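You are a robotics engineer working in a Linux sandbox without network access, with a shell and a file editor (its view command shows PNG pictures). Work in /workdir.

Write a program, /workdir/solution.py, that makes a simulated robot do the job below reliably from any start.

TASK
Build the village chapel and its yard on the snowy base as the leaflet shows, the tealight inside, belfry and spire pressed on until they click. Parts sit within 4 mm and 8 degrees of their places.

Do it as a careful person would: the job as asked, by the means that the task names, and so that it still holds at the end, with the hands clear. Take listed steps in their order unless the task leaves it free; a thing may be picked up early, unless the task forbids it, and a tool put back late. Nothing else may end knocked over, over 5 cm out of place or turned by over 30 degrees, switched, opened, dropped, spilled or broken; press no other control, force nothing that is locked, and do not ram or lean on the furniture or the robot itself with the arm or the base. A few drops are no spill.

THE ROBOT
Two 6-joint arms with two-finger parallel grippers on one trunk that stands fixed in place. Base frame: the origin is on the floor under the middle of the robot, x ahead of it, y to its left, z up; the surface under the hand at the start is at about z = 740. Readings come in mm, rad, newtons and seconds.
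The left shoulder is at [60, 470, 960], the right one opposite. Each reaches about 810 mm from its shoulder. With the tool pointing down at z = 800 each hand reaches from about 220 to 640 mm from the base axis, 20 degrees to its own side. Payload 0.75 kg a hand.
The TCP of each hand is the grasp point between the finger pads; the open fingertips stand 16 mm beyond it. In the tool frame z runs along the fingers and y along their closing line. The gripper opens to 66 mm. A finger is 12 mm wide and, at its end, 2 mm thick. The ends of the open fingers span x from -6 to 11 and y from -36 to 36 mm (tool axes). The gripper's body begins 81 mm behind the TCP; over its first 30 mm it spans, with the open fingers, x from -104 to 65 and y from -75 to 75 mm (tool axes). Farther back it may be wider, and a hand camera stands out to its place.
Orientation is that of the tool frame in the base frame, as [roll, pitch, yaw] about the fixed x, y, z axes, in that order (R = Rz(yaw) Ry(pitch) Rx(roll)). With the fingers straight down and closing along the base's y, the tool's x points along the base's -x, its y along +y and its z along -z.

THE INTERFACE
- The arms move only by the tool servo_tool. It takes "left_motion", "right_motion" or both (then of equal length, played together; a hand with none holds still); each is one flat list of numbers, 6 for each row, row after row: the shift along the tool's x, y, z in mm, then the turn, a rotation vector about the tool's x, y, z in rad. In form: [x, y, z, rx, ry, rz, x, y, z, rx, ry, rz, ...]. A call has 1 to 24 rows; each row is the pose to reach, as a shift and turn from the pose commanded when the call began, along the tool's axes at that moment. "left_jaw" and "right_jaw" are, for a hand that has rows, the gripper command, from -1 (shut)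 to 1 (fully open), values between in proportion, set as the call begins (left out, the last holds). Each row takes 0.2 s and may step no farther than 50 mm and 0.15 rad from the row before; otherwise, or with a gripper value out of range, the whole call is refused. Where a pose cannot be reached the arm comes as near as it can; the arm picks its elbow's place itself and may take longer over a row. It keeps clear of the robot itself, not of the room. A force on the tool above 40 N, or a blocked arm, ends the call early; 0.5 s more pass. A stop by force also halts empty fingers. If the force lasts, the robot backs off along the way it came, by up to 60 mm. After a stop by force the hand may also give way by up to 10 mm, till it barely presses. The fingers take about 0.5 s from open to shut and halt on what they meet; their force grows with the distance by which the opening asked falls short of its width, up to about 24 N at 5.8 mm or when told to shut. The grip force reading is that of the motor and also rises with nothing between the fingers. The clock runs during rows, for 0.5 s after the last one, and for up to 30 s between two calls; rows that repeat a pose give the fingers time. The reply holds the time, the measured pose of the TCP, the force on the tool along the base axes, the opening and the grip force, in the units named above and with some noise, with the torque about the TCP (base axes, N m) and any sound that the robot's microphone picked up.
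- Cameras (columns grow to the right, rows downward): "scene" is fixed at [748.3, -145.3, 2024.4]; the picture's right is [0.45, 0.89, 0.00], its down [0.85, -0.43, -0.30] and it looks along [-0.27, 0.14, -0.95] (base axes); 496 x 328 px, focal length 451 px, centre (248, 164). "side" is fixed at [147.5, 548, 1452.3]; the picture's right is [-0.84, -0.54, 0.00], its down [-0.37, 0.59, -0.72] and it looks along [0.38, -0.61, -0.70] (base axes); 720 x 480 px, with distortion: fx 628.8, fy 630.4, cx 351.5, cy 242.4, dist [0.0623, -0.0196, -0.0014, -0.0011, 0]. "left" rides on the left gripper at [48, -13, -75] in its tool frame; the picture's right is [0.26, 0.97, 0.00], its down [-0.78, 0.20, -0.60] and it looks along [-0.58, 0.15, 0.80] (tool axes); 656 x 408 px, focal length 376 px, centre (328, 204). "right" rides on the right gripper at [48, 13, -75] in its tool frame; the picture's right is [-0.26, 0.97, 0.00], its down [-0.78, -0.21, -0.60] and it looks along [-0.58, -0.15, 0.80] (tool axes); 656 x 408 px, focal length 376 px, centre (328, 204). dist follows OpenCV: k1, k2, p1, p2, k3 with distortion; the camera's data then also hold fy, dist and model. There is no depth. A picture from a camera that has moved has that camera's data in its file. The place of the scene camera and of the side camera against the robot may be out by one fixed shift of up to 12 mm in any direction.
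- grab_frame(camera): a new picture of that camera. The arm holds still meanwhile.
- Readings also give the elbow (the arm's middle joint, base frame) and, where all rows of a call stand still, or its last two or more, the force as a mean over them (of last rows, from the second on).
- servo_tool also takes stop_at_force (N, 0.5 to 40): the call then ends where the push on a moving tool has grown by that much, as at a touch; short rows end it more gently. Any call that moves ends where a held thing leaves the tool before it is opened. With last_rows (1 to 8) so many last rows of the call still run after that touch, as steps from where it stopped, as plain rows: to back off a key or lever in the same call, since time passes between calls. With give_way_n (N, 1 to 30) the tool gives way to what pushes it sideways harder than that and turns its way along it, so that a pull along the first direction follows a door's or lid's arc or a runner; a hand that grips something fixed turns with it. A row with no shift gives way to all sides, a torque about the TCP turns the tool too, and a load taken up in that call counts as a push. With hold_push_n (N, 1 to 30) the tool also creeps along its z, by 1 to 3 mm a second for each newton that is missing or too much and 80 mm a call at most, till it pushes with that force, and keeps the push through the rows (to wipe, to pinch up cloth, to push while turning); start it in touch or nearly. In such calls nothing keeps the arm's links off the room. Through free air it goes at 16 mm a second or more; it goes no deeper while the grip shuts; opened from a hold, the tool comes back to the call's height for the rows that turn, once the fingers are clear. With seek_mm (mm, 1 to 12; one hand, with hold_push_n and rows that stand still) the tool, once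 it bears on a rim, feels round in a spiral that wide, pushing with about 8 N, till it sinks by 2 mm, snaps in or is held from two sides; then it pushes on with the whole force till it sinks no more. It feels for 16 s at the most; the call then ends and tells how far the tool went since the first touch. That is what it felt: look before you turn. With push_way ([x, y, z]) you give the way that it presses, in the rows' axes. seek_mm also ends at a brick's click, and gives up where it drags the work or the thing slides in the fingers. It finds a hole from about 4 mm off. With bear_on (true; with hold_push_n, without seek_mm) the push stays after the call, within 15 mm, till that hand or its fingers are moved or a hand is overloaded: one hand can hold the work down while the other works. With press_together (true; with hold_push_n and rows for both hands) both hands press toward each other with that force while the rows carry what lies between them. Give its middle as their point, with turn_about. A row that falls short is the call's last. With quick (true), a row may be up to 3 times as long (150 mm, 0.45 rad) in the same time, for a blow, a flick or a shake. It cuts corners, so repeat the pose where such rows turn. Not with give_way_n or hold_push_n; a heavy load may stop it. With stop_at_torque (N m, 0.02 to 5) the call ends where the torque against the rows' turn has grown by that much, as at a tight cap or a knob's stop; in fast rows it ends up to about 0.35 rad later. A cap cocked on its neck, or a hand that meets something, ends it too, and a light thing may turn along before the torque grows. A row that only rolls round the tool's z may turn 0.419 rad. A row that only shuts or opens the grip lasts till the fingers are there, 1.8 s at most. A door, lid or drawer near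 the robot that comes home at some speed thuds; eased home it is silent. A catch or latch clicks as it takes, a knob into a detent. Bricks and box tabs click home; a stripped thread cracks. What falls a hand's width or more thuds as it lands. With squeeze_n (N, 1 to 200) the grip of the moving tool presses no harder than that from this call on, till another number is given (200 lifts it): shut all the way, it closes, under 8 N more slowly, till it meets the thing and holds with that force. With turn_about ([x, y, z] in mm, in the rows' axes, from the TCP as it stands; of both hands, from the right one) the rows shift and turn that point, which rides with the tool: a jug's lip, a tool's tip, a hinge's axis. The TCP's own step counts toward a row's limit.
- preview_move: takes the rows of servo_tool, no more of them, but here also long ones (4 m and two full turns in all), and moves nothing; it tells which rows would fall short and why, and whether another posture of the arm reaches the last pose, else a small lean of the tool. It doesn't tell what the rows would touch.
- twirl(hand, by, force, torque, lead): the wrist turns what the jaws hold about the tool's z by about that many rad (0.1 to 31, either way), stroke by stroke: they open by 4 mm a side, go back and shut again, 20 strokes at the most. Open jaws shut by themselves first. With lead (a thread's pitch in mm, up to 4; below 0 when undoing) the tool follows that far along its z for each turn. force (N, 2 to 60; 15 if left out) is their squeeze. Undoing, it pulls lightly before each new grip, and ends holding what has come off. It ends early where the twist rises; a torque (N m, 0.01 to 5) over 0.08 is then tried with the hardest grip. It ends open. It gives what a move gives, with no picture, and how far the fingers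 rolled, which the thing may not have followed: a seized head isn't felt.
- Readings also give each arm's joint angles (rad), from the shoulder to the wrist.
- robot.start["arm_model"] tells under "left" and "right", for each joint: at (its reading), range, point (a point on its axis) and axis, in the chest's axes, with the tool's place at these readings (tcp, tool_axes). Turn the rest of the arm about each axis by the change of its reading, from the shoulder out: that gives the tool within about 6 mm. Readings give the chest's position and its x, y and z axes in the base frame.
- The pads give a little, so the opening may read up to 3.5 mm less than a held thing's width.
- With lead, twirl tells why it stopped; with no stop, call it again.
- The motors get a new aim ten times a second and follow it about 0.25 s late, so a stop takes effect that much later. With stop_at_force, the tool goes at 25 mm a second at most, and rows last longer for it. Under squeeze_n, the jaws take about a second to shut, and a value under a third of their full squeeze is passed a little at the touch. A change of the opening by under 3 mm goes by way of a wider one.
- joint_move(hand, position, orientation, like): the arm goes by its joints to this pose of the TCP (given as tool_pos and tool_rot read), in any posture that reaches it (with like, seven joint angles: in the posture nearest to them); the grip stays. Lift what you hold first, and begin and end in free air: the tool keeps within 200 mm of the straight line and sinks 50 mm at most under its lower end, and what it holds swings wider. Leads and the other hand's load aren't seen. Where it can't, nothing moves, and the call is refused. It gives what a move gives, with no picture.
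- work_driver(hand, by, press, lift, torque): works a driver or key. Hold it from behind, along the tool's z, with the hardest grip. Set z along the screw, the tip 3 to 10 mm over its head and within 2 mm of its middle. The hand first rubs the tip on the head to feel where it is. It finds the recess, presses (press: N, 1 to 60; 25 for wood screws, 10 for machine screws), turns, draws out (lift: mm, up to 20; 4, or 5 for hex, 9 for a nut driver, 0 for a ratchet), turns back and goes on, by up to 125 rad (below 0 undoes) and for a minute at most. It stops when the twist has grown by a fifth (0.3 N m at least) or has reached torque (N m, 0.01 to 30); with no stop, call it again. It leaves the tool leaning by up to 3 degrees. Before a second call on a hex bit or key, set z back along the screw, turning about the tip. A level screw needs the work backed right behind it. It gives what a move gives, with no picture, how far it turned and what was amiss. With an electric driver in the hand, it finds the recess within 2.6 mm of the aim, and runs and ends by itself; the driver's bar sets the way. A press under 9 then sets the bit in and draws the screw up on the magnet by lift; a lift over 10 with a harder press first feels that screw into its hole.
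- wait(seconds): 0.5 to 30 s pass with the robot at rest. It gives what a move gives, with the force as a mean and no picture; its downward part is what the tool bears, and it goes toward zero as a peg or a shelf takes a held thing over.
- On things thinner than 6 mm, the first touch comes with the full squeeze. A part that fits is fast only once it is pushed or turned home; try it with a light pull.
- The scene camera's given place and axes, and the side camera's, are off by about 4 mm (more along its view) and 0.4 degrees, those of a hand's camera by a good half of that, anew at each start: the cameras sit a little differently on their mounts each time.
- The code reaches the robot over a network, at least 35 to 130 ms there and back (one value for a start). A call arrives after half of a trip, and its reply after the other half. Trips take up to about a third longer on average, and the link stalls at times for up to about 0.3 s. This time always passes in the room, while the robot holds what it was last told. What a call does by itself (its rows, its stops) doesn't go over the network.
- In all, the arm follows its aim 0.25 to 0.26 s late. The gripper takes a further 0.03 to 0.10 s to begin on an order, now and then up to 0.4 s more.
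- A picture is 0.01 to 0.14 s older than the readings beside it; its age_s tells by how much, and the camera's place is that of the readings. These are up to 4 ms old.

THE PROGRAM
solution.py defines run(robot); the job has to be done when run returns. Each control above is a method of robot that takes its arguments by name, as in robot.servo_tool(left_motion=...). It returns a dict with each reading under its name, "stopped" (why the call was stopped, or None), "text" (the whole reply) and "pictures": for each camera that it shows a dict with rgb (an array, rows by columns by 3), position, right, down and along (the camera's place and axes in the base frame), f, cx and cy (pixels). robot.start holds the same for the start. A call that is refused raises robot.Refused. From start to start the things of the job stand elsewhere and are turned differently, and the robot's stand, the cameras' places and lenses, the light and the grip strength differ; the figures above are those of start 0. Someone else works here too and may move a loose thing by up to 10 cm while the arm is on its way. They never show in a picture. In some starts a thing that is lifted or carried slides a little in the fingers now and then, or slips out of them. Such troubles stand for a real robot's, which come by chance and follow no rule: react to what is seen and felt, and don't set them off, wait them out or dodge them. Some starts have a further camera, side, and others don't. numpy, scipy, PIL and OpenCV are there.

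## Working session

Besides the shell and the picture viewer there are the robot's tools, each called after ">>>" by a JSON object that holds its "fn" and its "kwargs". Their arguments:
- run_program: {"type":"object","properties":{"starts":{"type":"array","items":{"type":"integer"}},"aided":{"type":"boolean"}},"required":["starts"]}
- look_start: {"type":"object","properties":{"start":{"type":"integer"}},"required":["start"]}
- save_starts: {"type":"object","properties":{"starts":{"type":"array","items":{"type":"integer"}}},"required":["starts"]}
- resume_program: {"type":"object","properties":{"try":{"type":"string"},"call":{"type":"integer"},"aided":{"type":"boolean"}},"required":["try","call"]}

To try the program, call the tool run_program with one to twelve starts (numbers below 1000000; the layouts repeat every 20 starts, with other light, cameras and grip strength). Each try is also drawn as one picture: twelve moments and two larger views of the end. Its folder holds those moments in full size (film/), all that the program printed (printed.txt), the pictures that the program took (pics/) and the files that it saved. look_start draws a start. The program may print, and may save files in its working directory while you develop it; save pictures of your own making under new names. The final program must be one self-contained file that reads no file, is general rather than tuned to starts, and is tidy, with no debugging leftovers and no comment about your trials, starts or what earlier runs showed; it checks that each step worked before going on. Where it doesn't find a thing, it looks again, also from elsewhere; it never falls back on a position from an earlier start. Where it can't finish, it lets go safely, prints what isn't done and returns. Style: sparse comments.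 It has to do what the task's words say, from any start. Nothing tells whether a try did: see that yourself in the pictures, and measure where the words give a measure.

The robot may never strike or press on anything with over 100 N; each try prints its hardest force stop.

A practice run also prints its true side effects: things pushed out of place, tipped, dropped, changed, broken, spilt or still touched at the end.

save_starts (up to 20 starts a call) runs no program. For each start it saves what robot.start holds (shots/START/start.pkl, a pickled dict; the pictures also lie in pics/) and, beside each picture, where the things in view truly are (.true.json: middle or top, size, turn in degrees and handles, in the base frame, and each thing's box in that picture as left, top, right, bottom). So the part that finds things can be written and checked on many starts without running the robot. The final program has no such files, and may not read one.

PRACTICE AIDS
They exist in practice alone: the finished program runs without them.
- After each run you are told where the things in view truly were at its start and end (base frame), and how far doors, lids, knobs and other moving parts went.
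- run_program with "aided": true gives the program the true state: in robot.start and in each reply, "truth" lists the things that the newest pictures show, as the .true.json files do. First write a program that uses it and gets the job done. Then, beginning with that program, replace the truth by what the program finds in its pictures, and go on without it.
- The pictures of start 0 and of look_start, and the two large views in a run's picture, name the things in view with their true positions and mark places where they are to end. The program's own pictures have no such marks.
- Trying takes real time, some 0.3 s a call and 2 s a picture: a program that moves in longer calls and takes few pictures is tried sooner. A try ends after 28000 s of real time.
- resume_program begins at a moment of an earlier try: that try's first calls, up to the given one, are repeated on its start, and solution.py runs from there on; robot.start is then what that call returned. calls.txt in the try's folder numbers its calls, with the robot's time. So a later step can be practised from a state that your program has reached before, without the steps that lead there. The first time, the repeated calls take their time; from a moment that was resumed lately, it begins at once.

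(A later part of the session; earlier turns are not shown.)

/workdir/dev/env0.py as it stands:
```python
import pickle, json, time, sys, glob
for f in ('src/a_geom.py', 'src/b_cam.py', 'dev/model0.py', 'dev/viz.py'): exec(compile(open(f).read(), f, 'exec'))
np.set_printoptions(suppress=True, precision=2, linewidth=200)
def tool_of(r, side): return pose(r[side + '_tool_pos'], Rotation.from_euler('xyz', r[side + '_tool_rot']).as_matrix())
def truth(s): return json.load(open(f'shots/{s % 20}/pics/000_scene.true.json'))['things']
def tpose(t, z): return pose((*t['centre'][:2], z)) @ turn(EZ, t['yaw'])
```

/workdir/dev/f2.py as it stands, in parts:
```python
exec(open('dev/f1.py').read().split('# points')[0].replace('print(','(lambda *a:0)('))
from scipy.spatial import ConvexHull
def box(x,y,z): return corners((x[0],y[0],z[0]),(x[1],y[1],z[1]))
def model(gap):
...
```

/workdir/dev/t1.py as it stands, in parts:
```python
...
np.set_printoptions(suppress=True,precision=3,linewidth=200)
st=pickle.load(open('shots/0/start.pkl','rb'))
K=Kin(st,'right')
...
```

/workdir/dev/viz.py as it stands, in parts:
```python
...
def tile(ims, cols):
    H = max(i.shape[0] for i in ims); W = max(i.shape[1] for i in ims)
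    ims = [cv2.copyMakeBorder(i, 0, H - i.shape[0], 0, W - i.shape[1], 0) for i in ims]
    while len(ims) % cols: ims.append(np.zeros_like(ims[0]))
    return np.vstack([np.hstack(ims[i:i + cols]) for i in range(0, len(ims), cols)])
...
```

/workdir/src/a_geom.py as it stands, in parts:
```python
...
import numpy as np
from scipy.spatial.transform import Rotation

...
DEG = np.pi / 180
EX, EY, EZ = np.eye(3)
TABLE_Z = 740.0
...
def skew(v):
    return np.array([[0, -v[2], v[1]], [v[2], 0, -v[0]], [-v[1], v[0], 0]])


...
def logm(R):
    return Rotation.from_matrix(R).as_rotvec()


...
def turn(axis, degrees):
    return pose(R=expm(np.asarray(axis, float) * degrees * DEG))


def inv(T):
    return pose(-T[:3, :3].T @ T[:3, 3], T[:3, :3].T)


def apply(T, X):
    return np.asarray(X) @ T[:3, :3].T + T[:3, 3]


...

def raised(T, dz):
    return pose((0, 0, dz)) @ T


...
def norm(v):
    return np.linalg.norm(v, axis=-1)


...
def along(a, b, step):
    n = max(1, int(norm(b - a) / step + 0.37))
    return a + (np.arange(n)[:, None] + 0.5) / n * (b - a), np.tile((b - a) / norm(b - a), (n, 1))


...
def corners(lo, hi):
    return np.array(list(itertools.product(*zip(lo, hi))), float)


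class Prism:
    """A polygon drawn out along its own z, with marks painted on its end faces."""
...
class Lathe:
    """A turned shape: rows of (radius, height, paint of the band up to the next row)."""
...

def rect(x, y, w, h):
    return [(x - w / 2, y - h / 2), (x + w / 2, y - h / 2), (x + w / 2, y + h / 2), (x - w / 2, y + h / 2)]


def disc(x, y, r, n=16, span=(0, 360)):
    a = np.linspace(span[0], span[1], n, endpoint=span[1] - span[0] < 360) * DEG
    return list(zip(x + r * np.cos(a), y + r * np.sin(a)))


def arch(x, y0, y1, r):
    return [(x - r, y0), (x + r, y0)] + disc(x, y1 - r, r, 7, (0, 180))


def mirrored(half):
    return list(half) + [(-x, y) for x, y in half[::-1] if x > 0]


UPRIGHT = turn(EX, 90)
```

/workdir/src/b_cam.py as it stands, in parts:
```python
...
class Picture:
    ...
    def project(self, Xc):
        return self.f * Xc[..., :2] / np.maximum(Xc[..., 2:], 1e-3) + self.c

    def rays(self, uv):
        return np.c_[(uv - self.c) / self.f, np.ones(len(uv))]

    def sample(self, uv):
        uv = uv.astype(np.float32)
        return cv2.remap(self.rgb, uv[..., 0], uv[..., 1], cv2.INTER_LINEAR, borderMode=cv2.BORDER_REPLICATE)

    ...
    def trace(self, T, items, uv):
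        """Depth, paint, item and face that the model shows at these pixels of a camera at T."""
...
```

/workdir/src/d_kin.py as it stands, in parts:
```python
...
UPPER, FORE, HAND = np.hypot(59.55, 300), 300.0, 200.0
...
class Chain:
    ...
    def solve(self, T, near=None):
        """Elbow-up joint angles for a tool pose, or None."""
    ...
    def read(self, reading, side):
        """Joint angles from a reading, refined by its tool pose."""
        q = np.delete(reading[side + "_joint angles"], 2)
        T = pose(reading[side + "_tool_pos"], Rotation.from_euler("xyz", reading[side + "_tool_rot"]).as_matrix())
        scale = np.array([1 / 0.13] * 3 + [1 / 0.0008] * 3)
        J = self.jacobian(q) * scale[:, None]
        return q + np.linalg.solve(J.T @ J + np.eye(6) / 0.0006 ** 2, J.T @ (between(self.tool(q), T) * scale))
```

View /workdir/view/p.png

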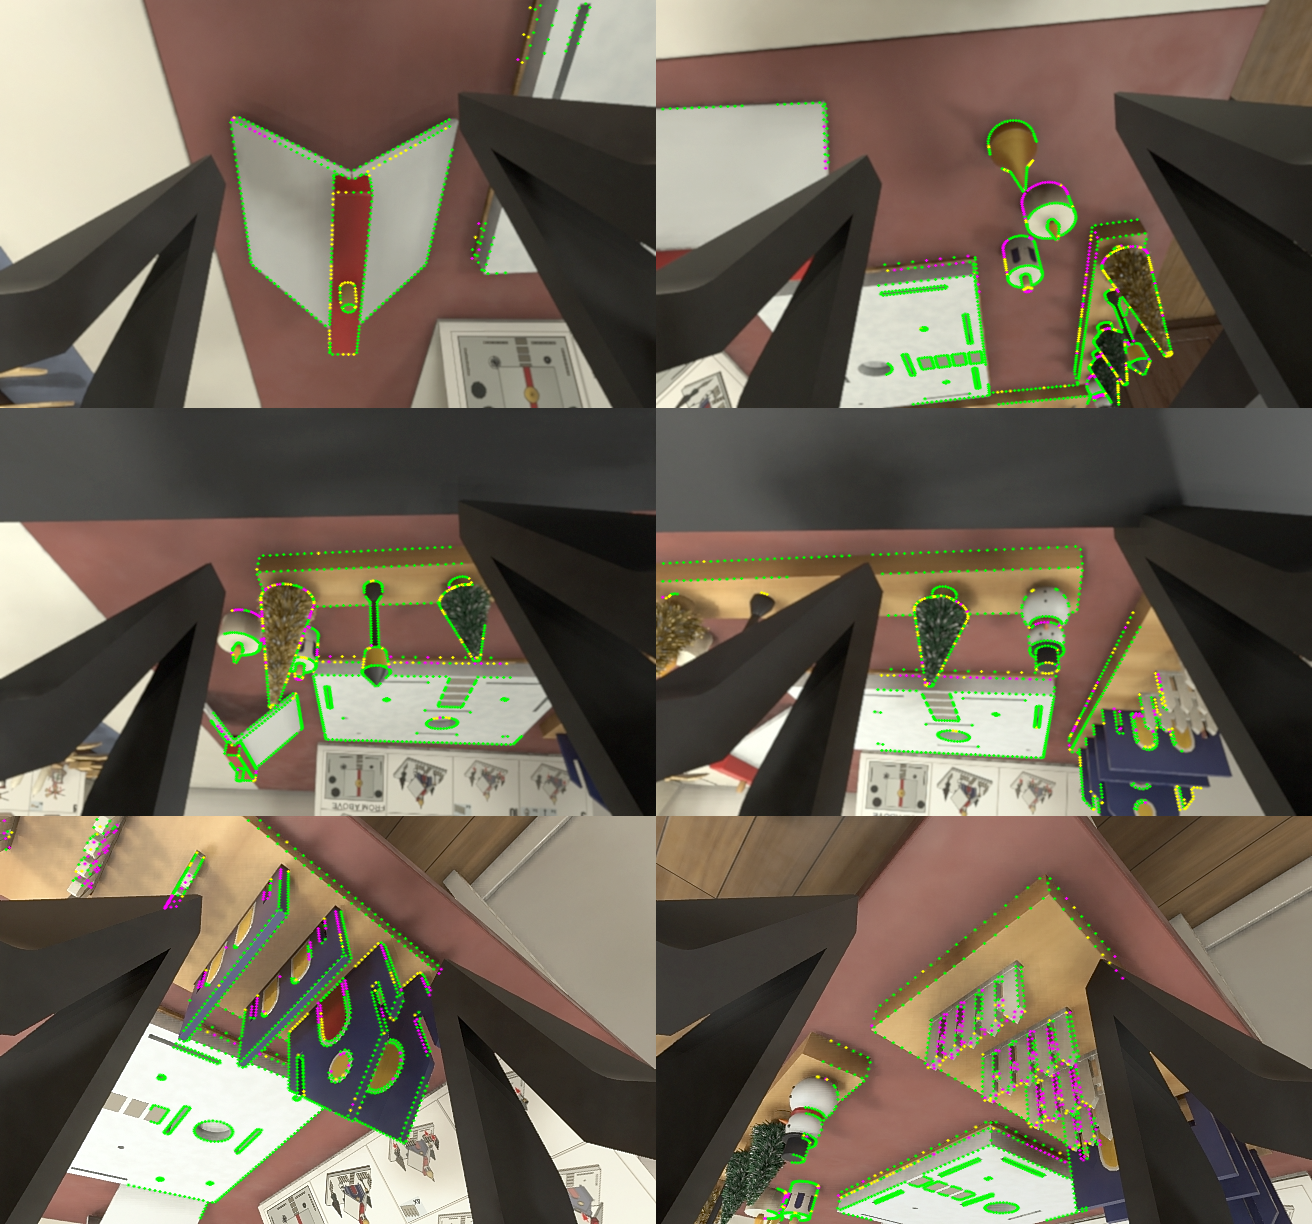

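```bash
cd /workdir; cat > /tmp/a.py <<'E'
exec(open('dev/env0.py').read())
ims=[]
for s in (0,2,5,11):
    st=pickle.load(open(f'shots/{s}/start.pkl','rb'))
    for c in('scene','side'):
        pic=Picture(st['pictures'][c]); print(s,c,pic.T[:3,3],pic.T[:3,2],pic.f,pic.size,truth(s)[0]['centre'],truth(s)[0]['yaw'])
        im=(255*(pic.rgb/255)**.7).astype(np.uint8)[:,:,::-1].copy(); k=1.3 if c=='scene' else .9
        im=cv2.resize(im,None,fx=k,fy=k,interpolation=cv2.INTER_CUBIC)
        def line(a,b,col):
            u=((pic.project(apply(inv(pic.T),np.linspace(a,b,20)))+.5)*k).astype(np.int32); cv2.polylines(im,[u],False,col,1,cv2.LINE_AA)
        for x in(250,650,700,750): line((x,-330,740),(x,330,740),(0,255,255))
        for y in(-330,330): line((250,y,740),(750,y,740),(0,255,255))
        line((150,-600,880),(150,600,880),(0,255,0)); line((200,-600,880),(200,600,880),(0,255,0))
        ims.append(im)
cv2.imwrite('view/p.png',tile(ims,2))
E
python /tmp/a.py
```

```text
0 scene [ 748.3 -145.3 2024.4] [-0.27  0.14 -0.95] 450.6 [496 328] [546.0, -9.0, 750.0] -91.0
0 side [ 147.5  548.  1452.3] [ 0.38 -0.61 -0.7 ] 628.8 [720 480] [546.0, -9.0, 750.0] -91.0
2 scene [  92.8 -267.2 2059.9] [ 0.26  0.25 -0.93] 450.6 [496 328] [489.0, -20.0, 750.0] -101.0
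2 side [ 730.9  436.6 1543.7] [-0.37 -0.43 -0.83] 544.1 [720 480] [489.0, -20.0, 750.0] -101.0
5 scene [ 290.9  122.6 1764.3] [ 0.13 -0.05 -0.99] 328.6 [496 328] [486.0, -22.0, 750.0] -100.0
5 side [ 253.5  694.3 1374.1] [ 0.22 -0.78 -0.59] 644.2 [720 480] [486.0, -22.0, 750.0] -100.0
11 scene [ 584.5  -66.4 1733. ] [-0.18  0.08 -0.98] 300.2 [496 328] [478.0, -6.0, 750.0] -91.0
11 side [-152.6  353.4 1436.7] [ 0.64 -0.42 -0.64] 644.2 [720 480] [478.0, -6.0, 750.0] -91.0
```

View /workdir/view/p.png

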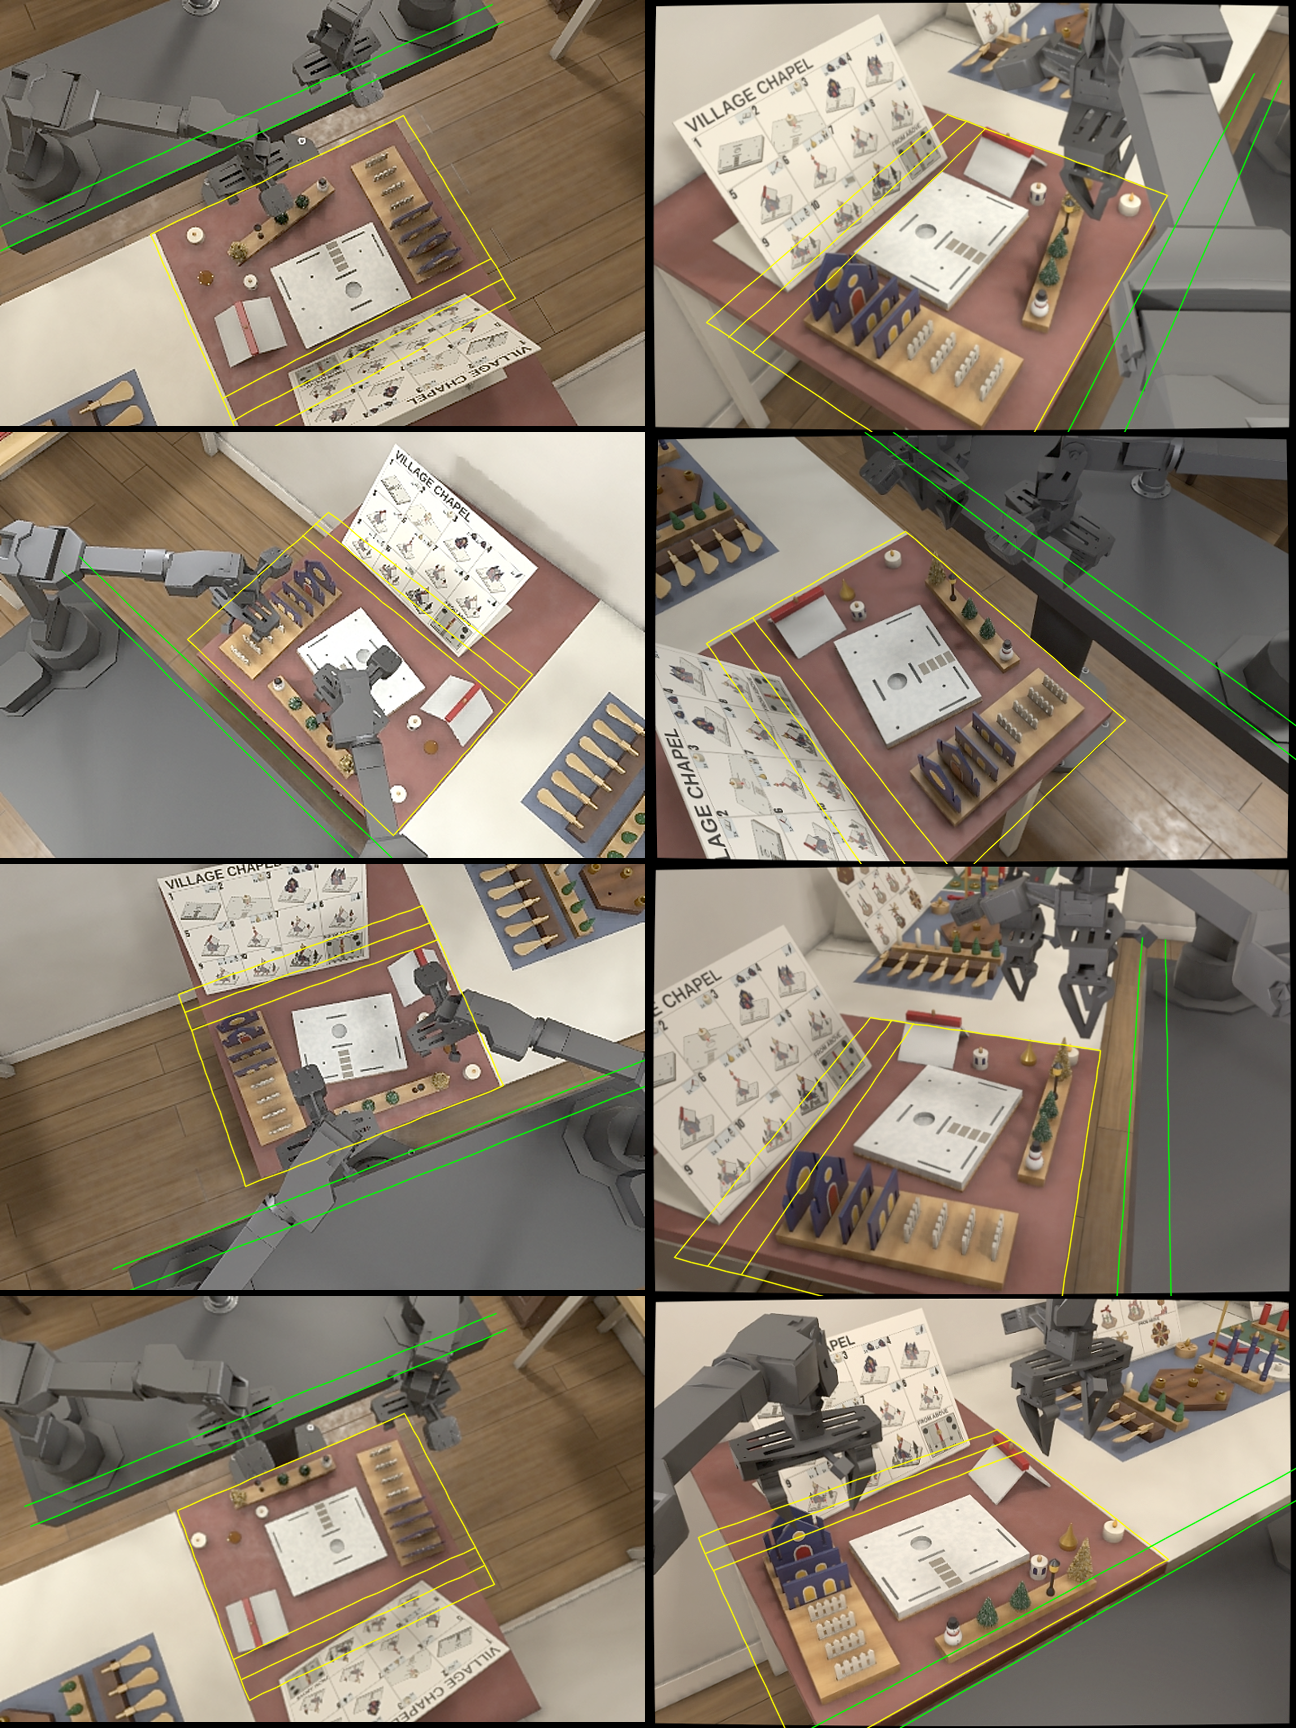

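```bash
cd /workdir; cat > /tmp/a.py <<'E'
exec(open('dev/env0.py').read())
st=pickle.load(open(f'shots/0/start.pkl','rb')); A,B=Picture(st['pictures']['scene']),Picture(st['pictures']['side'])
def tri(a,b):
    M=np.zeros((3,3)); v=np.zeros(3)
    for p,u in((A,np.array(a)/1.3),(B,(np.array(b)-[648,0])/.9)):
        d=p.T[:3,:3]@p.rays(u[None])[0]; d/=norm(d); Q=np.eye(3)-np.outer(d,d); M+=Q; v+=Q@p.T[:3,3]
    return np.linalg.solve(M,v)
print(tri((541,349),(675,124)),tri((470,296),(782,290)),tri((291,372),(947,160)))
ims=[]
for s in range(20):
    st=pickle.load(open(f'shots/{s}/start.pkl','rb')); pic=Picture(st['pictures']['scene'])
    xs,ys=np.arange(820,200,-2.4),np.arange(340,-380,-2.4)
    Y,X=np.meshgrid(ys,xs); uv=pic.project(apply(inv(pic.T),np.stack([X,Y,740+0*X],-1)))
    im=(255*(pic.sample(uv)/255)**.7).astype(np.uint8)[:,:,::-1].copy()
    for x in(650,700): r=int((820-x)/2.4); im[r,::3]=(0,255,255)
    cv2.putText(im,str(s),(2,14),0,.5,(0,255,255)); ims.append(im)
cv2.imwrite('view/p.png',tile(ims,5))
E
python /tmp/a.py
```

```text
[ 839.39  217.82 1002.5 ] [696.92 234.26 749.74] [ 662.18 -183.3   744.79]
```

View /workdir/view/p.png

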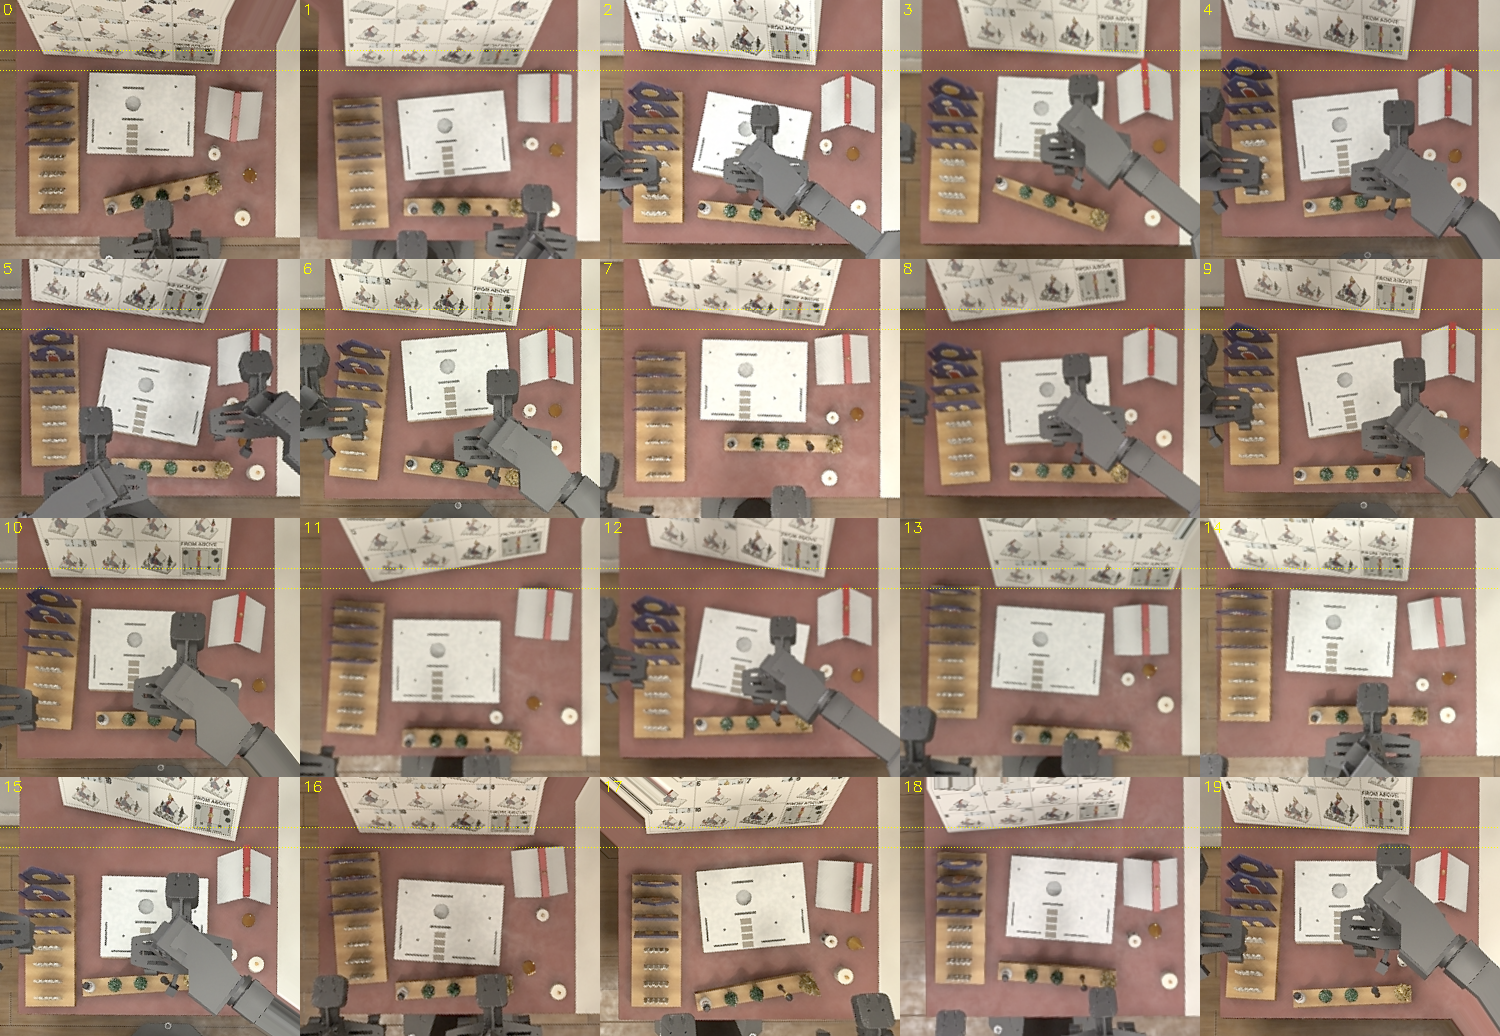

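```bash
cd /workdir; python - <<'E'
s=open('src/a_geom.py').read()
s=s.replace("from scipy.spatial.transform import Rotation","from scipy.spatial import ConvexHull\nfrom scipy.spatial.transform import Rotation")
s=s.replace('''def raised(T, dz):''','''def carried(T):
    """What a nudge of a frame does to another that is fixed in it at T."""
    A = np.zeros((6, 6))
    A[:3, :3] = A[3:, 3:] = T[:3, :3].T
    A[:3, 3:] = -T[:3, :3].T @ skew(T[:3, 3])
    return A


def raised(T, dz):''')
s=s.replace('''def rect(x, y, w, h):''','''class Hull:
    """A convex solid, to be seen or to be kept clear of."""

    def __init__(self, points, paint=0, traced=None):
        hull = ConvexHull(points)
        self.points, self.faces, self.equations = hull.points, hull.simplices, hull.equations
        self.neighbours = hull.neighbors
        self.planes = np.unique(hull.equations.round(5), axis=0)
        self.box = hull.points[hull.vertices]
        self.middle = (self.box.min(0) + self.box.max(0)) / 2
        self.radius = norm(self.box - self.middle).max()
        self.frame, self.paint, self.traced = np.eye(4), paint, traced

    def distance(self, X):
        return (X @ self.planes[:, :3].T + self.planes[:, 3]).max(-1)

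    def cloud(self, step):
        found = []
        for a, b, c in self.points[self.faces]:
            n = int(max(norm(a - b), norm(b - c), norm(c - a)) / step * 2) + 1
            i, j = np.array([(i, j) for i in range(n + 1) for j in range(n + 1 - i)]).T[:, :, None] / n
            found.append(a + i * (b - a) + j * (c - a))
        X = np.vstack(found)
        X = X[np.argsort(-np.sum(X @ self.planes[:, :3].T + self.planes[:, 3] > -0.01, 1), kind="stable")]
        return X[np.unique(np.floor(X / step), axis=0, return_index=True)[1]]

    def edges(self, eye):
        found = [(np.zeros((0, 3)), np.zeros((0, 3)))]
        front = self.equations[:, :3] @ eye + self.equations[:, 3] > 0
        for i in np.flatnonzero(front) if self.traced is not None else ():
            for j in np.flatnonzero(~front[self.neighbours[i]]):
                X, way = along(*self.points[np.delete(self.faces[i], j)], 1.2)
                found.append((X[X[:, 2] > self.traced], way[X[:, 2] > self.traced]))
        return [np.vstack(x) for x in zip(*found)]

    def cast(self, o, D):
        slope = D @ self.planes[:, :3].T + 1e-12
        t = -(self.planes[:, :3] @ o + self.planes[:, 3]) / slope
        enter, leave = np.where(slope < 0, t, 0).max(1), np.where(slope > 0, t, np.inf).min(1)
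        return np.where(enter < leave, enter, np.inf), np.full(len(D), self.paint), np.zeros(len(D), int)


def block(x, y, z):
    return corners(*zip(x, y, z))


def rounded(*rows):
    """Points round a turned shape, from rows of (radius, height)."""
    return np.array([(x, y, z) for r, z in rows for x, y in disc(0, 0, 1.02 * r, 12)])


def rect(x, y, w, h):''')
s=s.replace("    return Rotation.from_matrix(R).as_rotvec()",'''    w = np.array([R[2, 1] - R[1, 2], R[0, 2] - R[2, 0], R[1, 0] - R[0, 1]]) / 2
    sin, cos = np.sqrt(w @ w), (np.trace(R) - 1) / 2
    if cos < -0.9:
        return Rotation.from_matrix(R).as_rotvec()
    return w if sin < 1e-9 else w * np.arctan2(sin, cos) / sin''')
open('src/a_geom.py','w').write(s)
E
cat > src/c_parts.py <<'E'


# ---------------------------------------------------------------- the kit
# Parts have z = 0 at their lowest point; the base, rack and strip have it at their top.

CHAPEL_X, TAB = -20, 10
GABLE_SLOTS = {"door gable": -12, "window gable": 62}
FENCE_SLOTS = [(-113, -42, 90), (-72, -82, 0), (40, -82, 0), (113, -42, 90)]
HOLES = {"tree 1": (-106, 65), "tree 2": (96, 16), "tall tree": (80, 68), "lantern": (-72, -46), "snowman": (50, -40)}
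RACKED = ["fence 1", "fence 2", "fence 3", "fence 4", "wall 1", "wall 2", "door gable", "window gable"]
LINED_UP = ["snowman", "tree 1", "tree 2", "lantern", "tall tree"]
RECESS, EAVES, RIDGE, BELFRY = 6.0, 45.5, 76.2, 32.1
TOP, BOTH = (1,), (0, 1)


def base_shape():
    marks = [(rect(CHAPEL_X, y, 50.6, 5.6), HOLE, TOP) for y in GABLE_SLOTS.values()]
    marks += [(rect(x, y, *((4.6, 56.6) if a else (56.6, 4.6))), HOLE, TOP) for x, y, a in FENCE_SLOTS]
    marks += [(disc(x, y, 3.1, 12), HOLE, TOP) for x, y in HOLES.values()]
    marks += [(rect(CHAPEL_X, -31 - 18 * i, 26, 14), STONE, TOP) for i in range(4)]
    marks += [(disc(CHAPEL_X, 25, 18.3, 32), SHADE, TOP)]
    return ([Prism(rect(0, 0, 250, 190), -14.7, 0, SNOW, marks=marks, side=SHADE, step=6),
             Prism(rect(0, 0, 254, 194), -20, -14.7, WOOD, step=12)], [block((-127, 127), (-97, 97), (-20, 0))])


def board_shape(w, h):
    return [Prism(rect(0, 0, w, h), -16.4, 0, WOOD, step=6)], [block((-w / 2, w / 2), (-h / 2, h / 2), (-16.4, 0))]


def leaflet_shape():
    lean = turn(EX, 60)
    return ([Prism(rect(0, 152, 420, 297), -2, 0, PAPER, lean, step=10)],
            [apply(lean, block((-215, 215), (0, 305), (-20, 2)))])


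def plate(poly, half, paint, marks=(), more=()):
    return ([Prism(poly, -half, half, paint, UPRIGHT, marks), *more],
            [np.array([(x, y, z) for x, z in poly for y in (-half, half)], float)])


def gable_shape(marks):
    return plate(mirrored([(25, 0), (25, TAB), (50, TAB), (50, 65.6), (40.1, 75.5), (40.1, 42.6), (33.9, 42.6),
                           (33.9, 81.7), (0, 115.7)]), 2.5, BLUE, marks)


def window(y, r):
    return [(disc(0, y, r, 20), WHITE, BOTH), (disc(0, y, r - 2.2, 20), GOLD, BOTH)]


def wall_shape():
    marks = [(arch(x, 13.8 + t, 46.3 - t, 9.7 - t), paint, BOTH) for x in (-16, 16) for t, paint in ((0, WHITE), (2.2, GOLD))]
    return plate(mirrored([(33.9, 0), (33.9, 33), (40.1, 33), (40.1, 0), (50, 0), (50, 64)]), 2.5, BLUE, marks)


def fence_shape():
    poly = [(-28, 0), (28, 0)]
    for x in (24, 12, 0, -12, -24):
        poly += [(x + 4, 13)] * (x < 24) + [(x + 4, 35.5), (x, 40), (x - 4, 35.5)] + [(x - 4, 13)] * (x > -24)
    return plate(poly, 2, WHITE, more=[Prism(rect(0, 29, 50, 3.6), -1.9, 1.9, WHITE, UPRIGHT)])


def peg(z, height):
    return [(3.8, z, WOOD), (3.8, z + height - 2.6, WOOD), (2.8, z + height, WOOD), (0, z + height, WOOD)]


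def roof_shape():
    slabs = [(0, 60), (60.6, 0), (64, 3.4), (0, 66.9), (-64, 3.4), (-60.6, 0)]
    ridge = [(7.7, 61.6), (7.7, RIDGE), (-7.7, RIDGE), (-7.7, 61.6), (0, 64.6)]
    return ([Prism(slabs, -56, 56, SNOW, UPRIGHT, step=4), Prism(ridge, -56, 56, RED, UPRIGHT), Lathe(peg(RIDGE, 12.5))],
            [np.array([(x, y, z) for x, z in poly for y in (-56, 56)], float) for poly in (slabs, ridge)]
            + [rounded((4, RIDGE), (4, RIDGE + 12.5))])


def figure(paint, rows, *hulls):
    return [Lathe([(0, 0, paint), (2.75, 0, paint), (2.75, TAB, paint)] + rows)], [rounded(*rows) for rows in hulls]


def tree_shape(paint, r, z, top):
    return figure(WOOD, [(7.3, TAB, WOOD), (7.3, 17, paint), (r, z, paint), (2, top, paint), (0, top, paint)],
                  [(3, 0), (r, z), (2, top)])


def ball(r, z, a0, a1, n):
    return [(r * np.cos(a), z + r * np.sin(a), WHITE) for a in np.linspace(a0, a1, n) * DEG]


SHAPES = {
    "base": base_shape(), "rack": board_shape(116, 311), "strip": board_shape(280, 40), "leaflet": leaflet_shape(),
    "door gable": gable_shape([(arch(0, TAB, 61, 15.2), WHITE, TOP), (arch(0, TAB, 57.6, 11.8), RED, TOP)] + window(80.8, 10.3)),
    "window gable": gable_shape(window(60.7, 19.2)),
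    "wall": wall_shape(), "fence": fence_shape(), "roof": roof_shape(),
    "tealight": ([Lathe([(0, 0, WAX), (18, 0, WAX), (18, 23.7, WHITE), (2.4, 23.7, GOLD), (4.4, 29.2, GOLD),
                         (0.8, 42, GOLD), (0, 42, GOLD)])], [rounded((18, 0), (18, 24)), rounded((4.5, 24), (3, 42))]),
    "belfry": ([Lathe([(0, 0, WAX), (14, 0, WAX), (14, BELFRY, WHITE)] + peg(BELFRY, 10))],
               [rounded((14, 0), (14, BELFRY)), rounded((4, BELFRY), (4, BELFRY + 11))]),
    "spire": ([Lathe([(0, 0, GOLD), (15.7, 0, GOLD), (15.7, 11.7, GOLD), (5.75, 28.9, GOLD), (0.6, 54, GOLD), (0, 54, GOLD)])],
              [rounded((15.7, 0), (15.7, 11.7), (5.8, 29)), rounded((5.8, 29), (1, 55))]),
    "lantern": figure(BLACK, [(6.4, TAB, BLACK), (6.4, 15.9, BLACK), (2.4, 23.4, BLACK), (2.4, 64.1, GOLD), (6.6, 64.1, GOLD),
                              (8.4, 77.9, BLACK), (8.5, 77.9, BLACK), (0.3, 87.4, BLACK)],
                      [(3, 0), (6.4, 10), (6.4, 16), (3, 64)], [(6.6, 64), (8.5, 78), (1, 87.4)]),
    "snowman": figure(WHITE, ball(13.4, 23.6, -66, 52, 8)[:-1] + [(8.9, 34.2, RED), (8.9, 37.2, RED)]
                      + ball(9.5, 42.3, -30, 40, 5)[:-1] + [(6.5, 49.4, BLACK), (8.7, 49.4, BLACK), (8.7, 50.6, BLACK),
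                                                           (5.7, 50.6, BLACK), (5.7, 60.4, BLACK), (0, 60.4, BLACK)],
                      [(3, 0), (13.4, 20), (13.4, 27), (9, 36)], [(9, 36), (9.5, 42), (8.7, 51)], [(5.7, 51), (5.7, 60.4)]),
    "tree": tree_shape(GREEN, 15.8, 24.6, 70), "tall tree": tree_shape(TINSEL, 18.9, 21.2, 100),
}


def kind(name):
    return name.rstrip(" 1234")


def finger_hulls():
    blade = np.vstack([block((-0.7, 8.3), (0, 1.5), (15, 15)), block((-24.3, 20.7), (6, 23.9), (-40, -40))])
    knuckle = [(18.8 + x, y, z - 52.2) for x, z in disc(0, 0, 10.6, 8) for y in (5.7, 25.6)]
    knuckle = np.vstack([knuckle, block((-25.5, 18.5), (5.7, 24), (-64, -40)), block((-18, 20), (-1, 20), (-81, -70))])
    return [[Hull(blade * [1, s, 1], FINGER, traced=-20), Hull(knuckle * [1, s, 1], HIDDEN)] for s in (1, -1)]


def palm_hulls(sign):
    bracket = [(x, y, z) for x, z in ((-101, -97), (-113, -120), (-70, -144), (-57, -120), (-30, -142), (-30, -124))
               for y in (-24, 24)]
    return [Hull(points, HIDDEN) for points in (block((-26, 36), (-75, 75), (-110, -81)), np.array(bracket, float),
                                                block((-34, 34), (-32, 32), (-220, -105)),
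                                                block((47, 65), (4 * sign, 25 * sign), (-92, -77)))]


FINGERS = finger_hulls()
LIMBS = [Hull(block((-42, 42), (-42, 42), (-30, UPPER + 30)), HIDDEN), Hull(block((-34, 34), (-38, 38), (-30, FORE + 20)), HIDDEN)]
FURNITURE = [Hull(block((230, 1000), (-900, 900), (600, TABLE_Z))), Hull(block((-300, 185), (-700, 700), (600, 840))),
             Hull(block((500, 1000), (-900, -430), (600, 900)))]
E
git init -q 2>/dev/null; mv src/d_kin.py src/b_kin.py; mv src/b_cam.py src/c_cam.py; mv src/c_parts.py src/d_parts.py; sed -i 's#src/b_cam.py#src/c_cam.py#' dev/env0.py; ls src; which git
```

```text
a_geom.py
b_kin.py
c_cam.py
d_parts.pywhich: no git in (/usr/local/sbin:/usr/local/bin:/usr/sbin:/usr/bin:/sbin:/bin)
```

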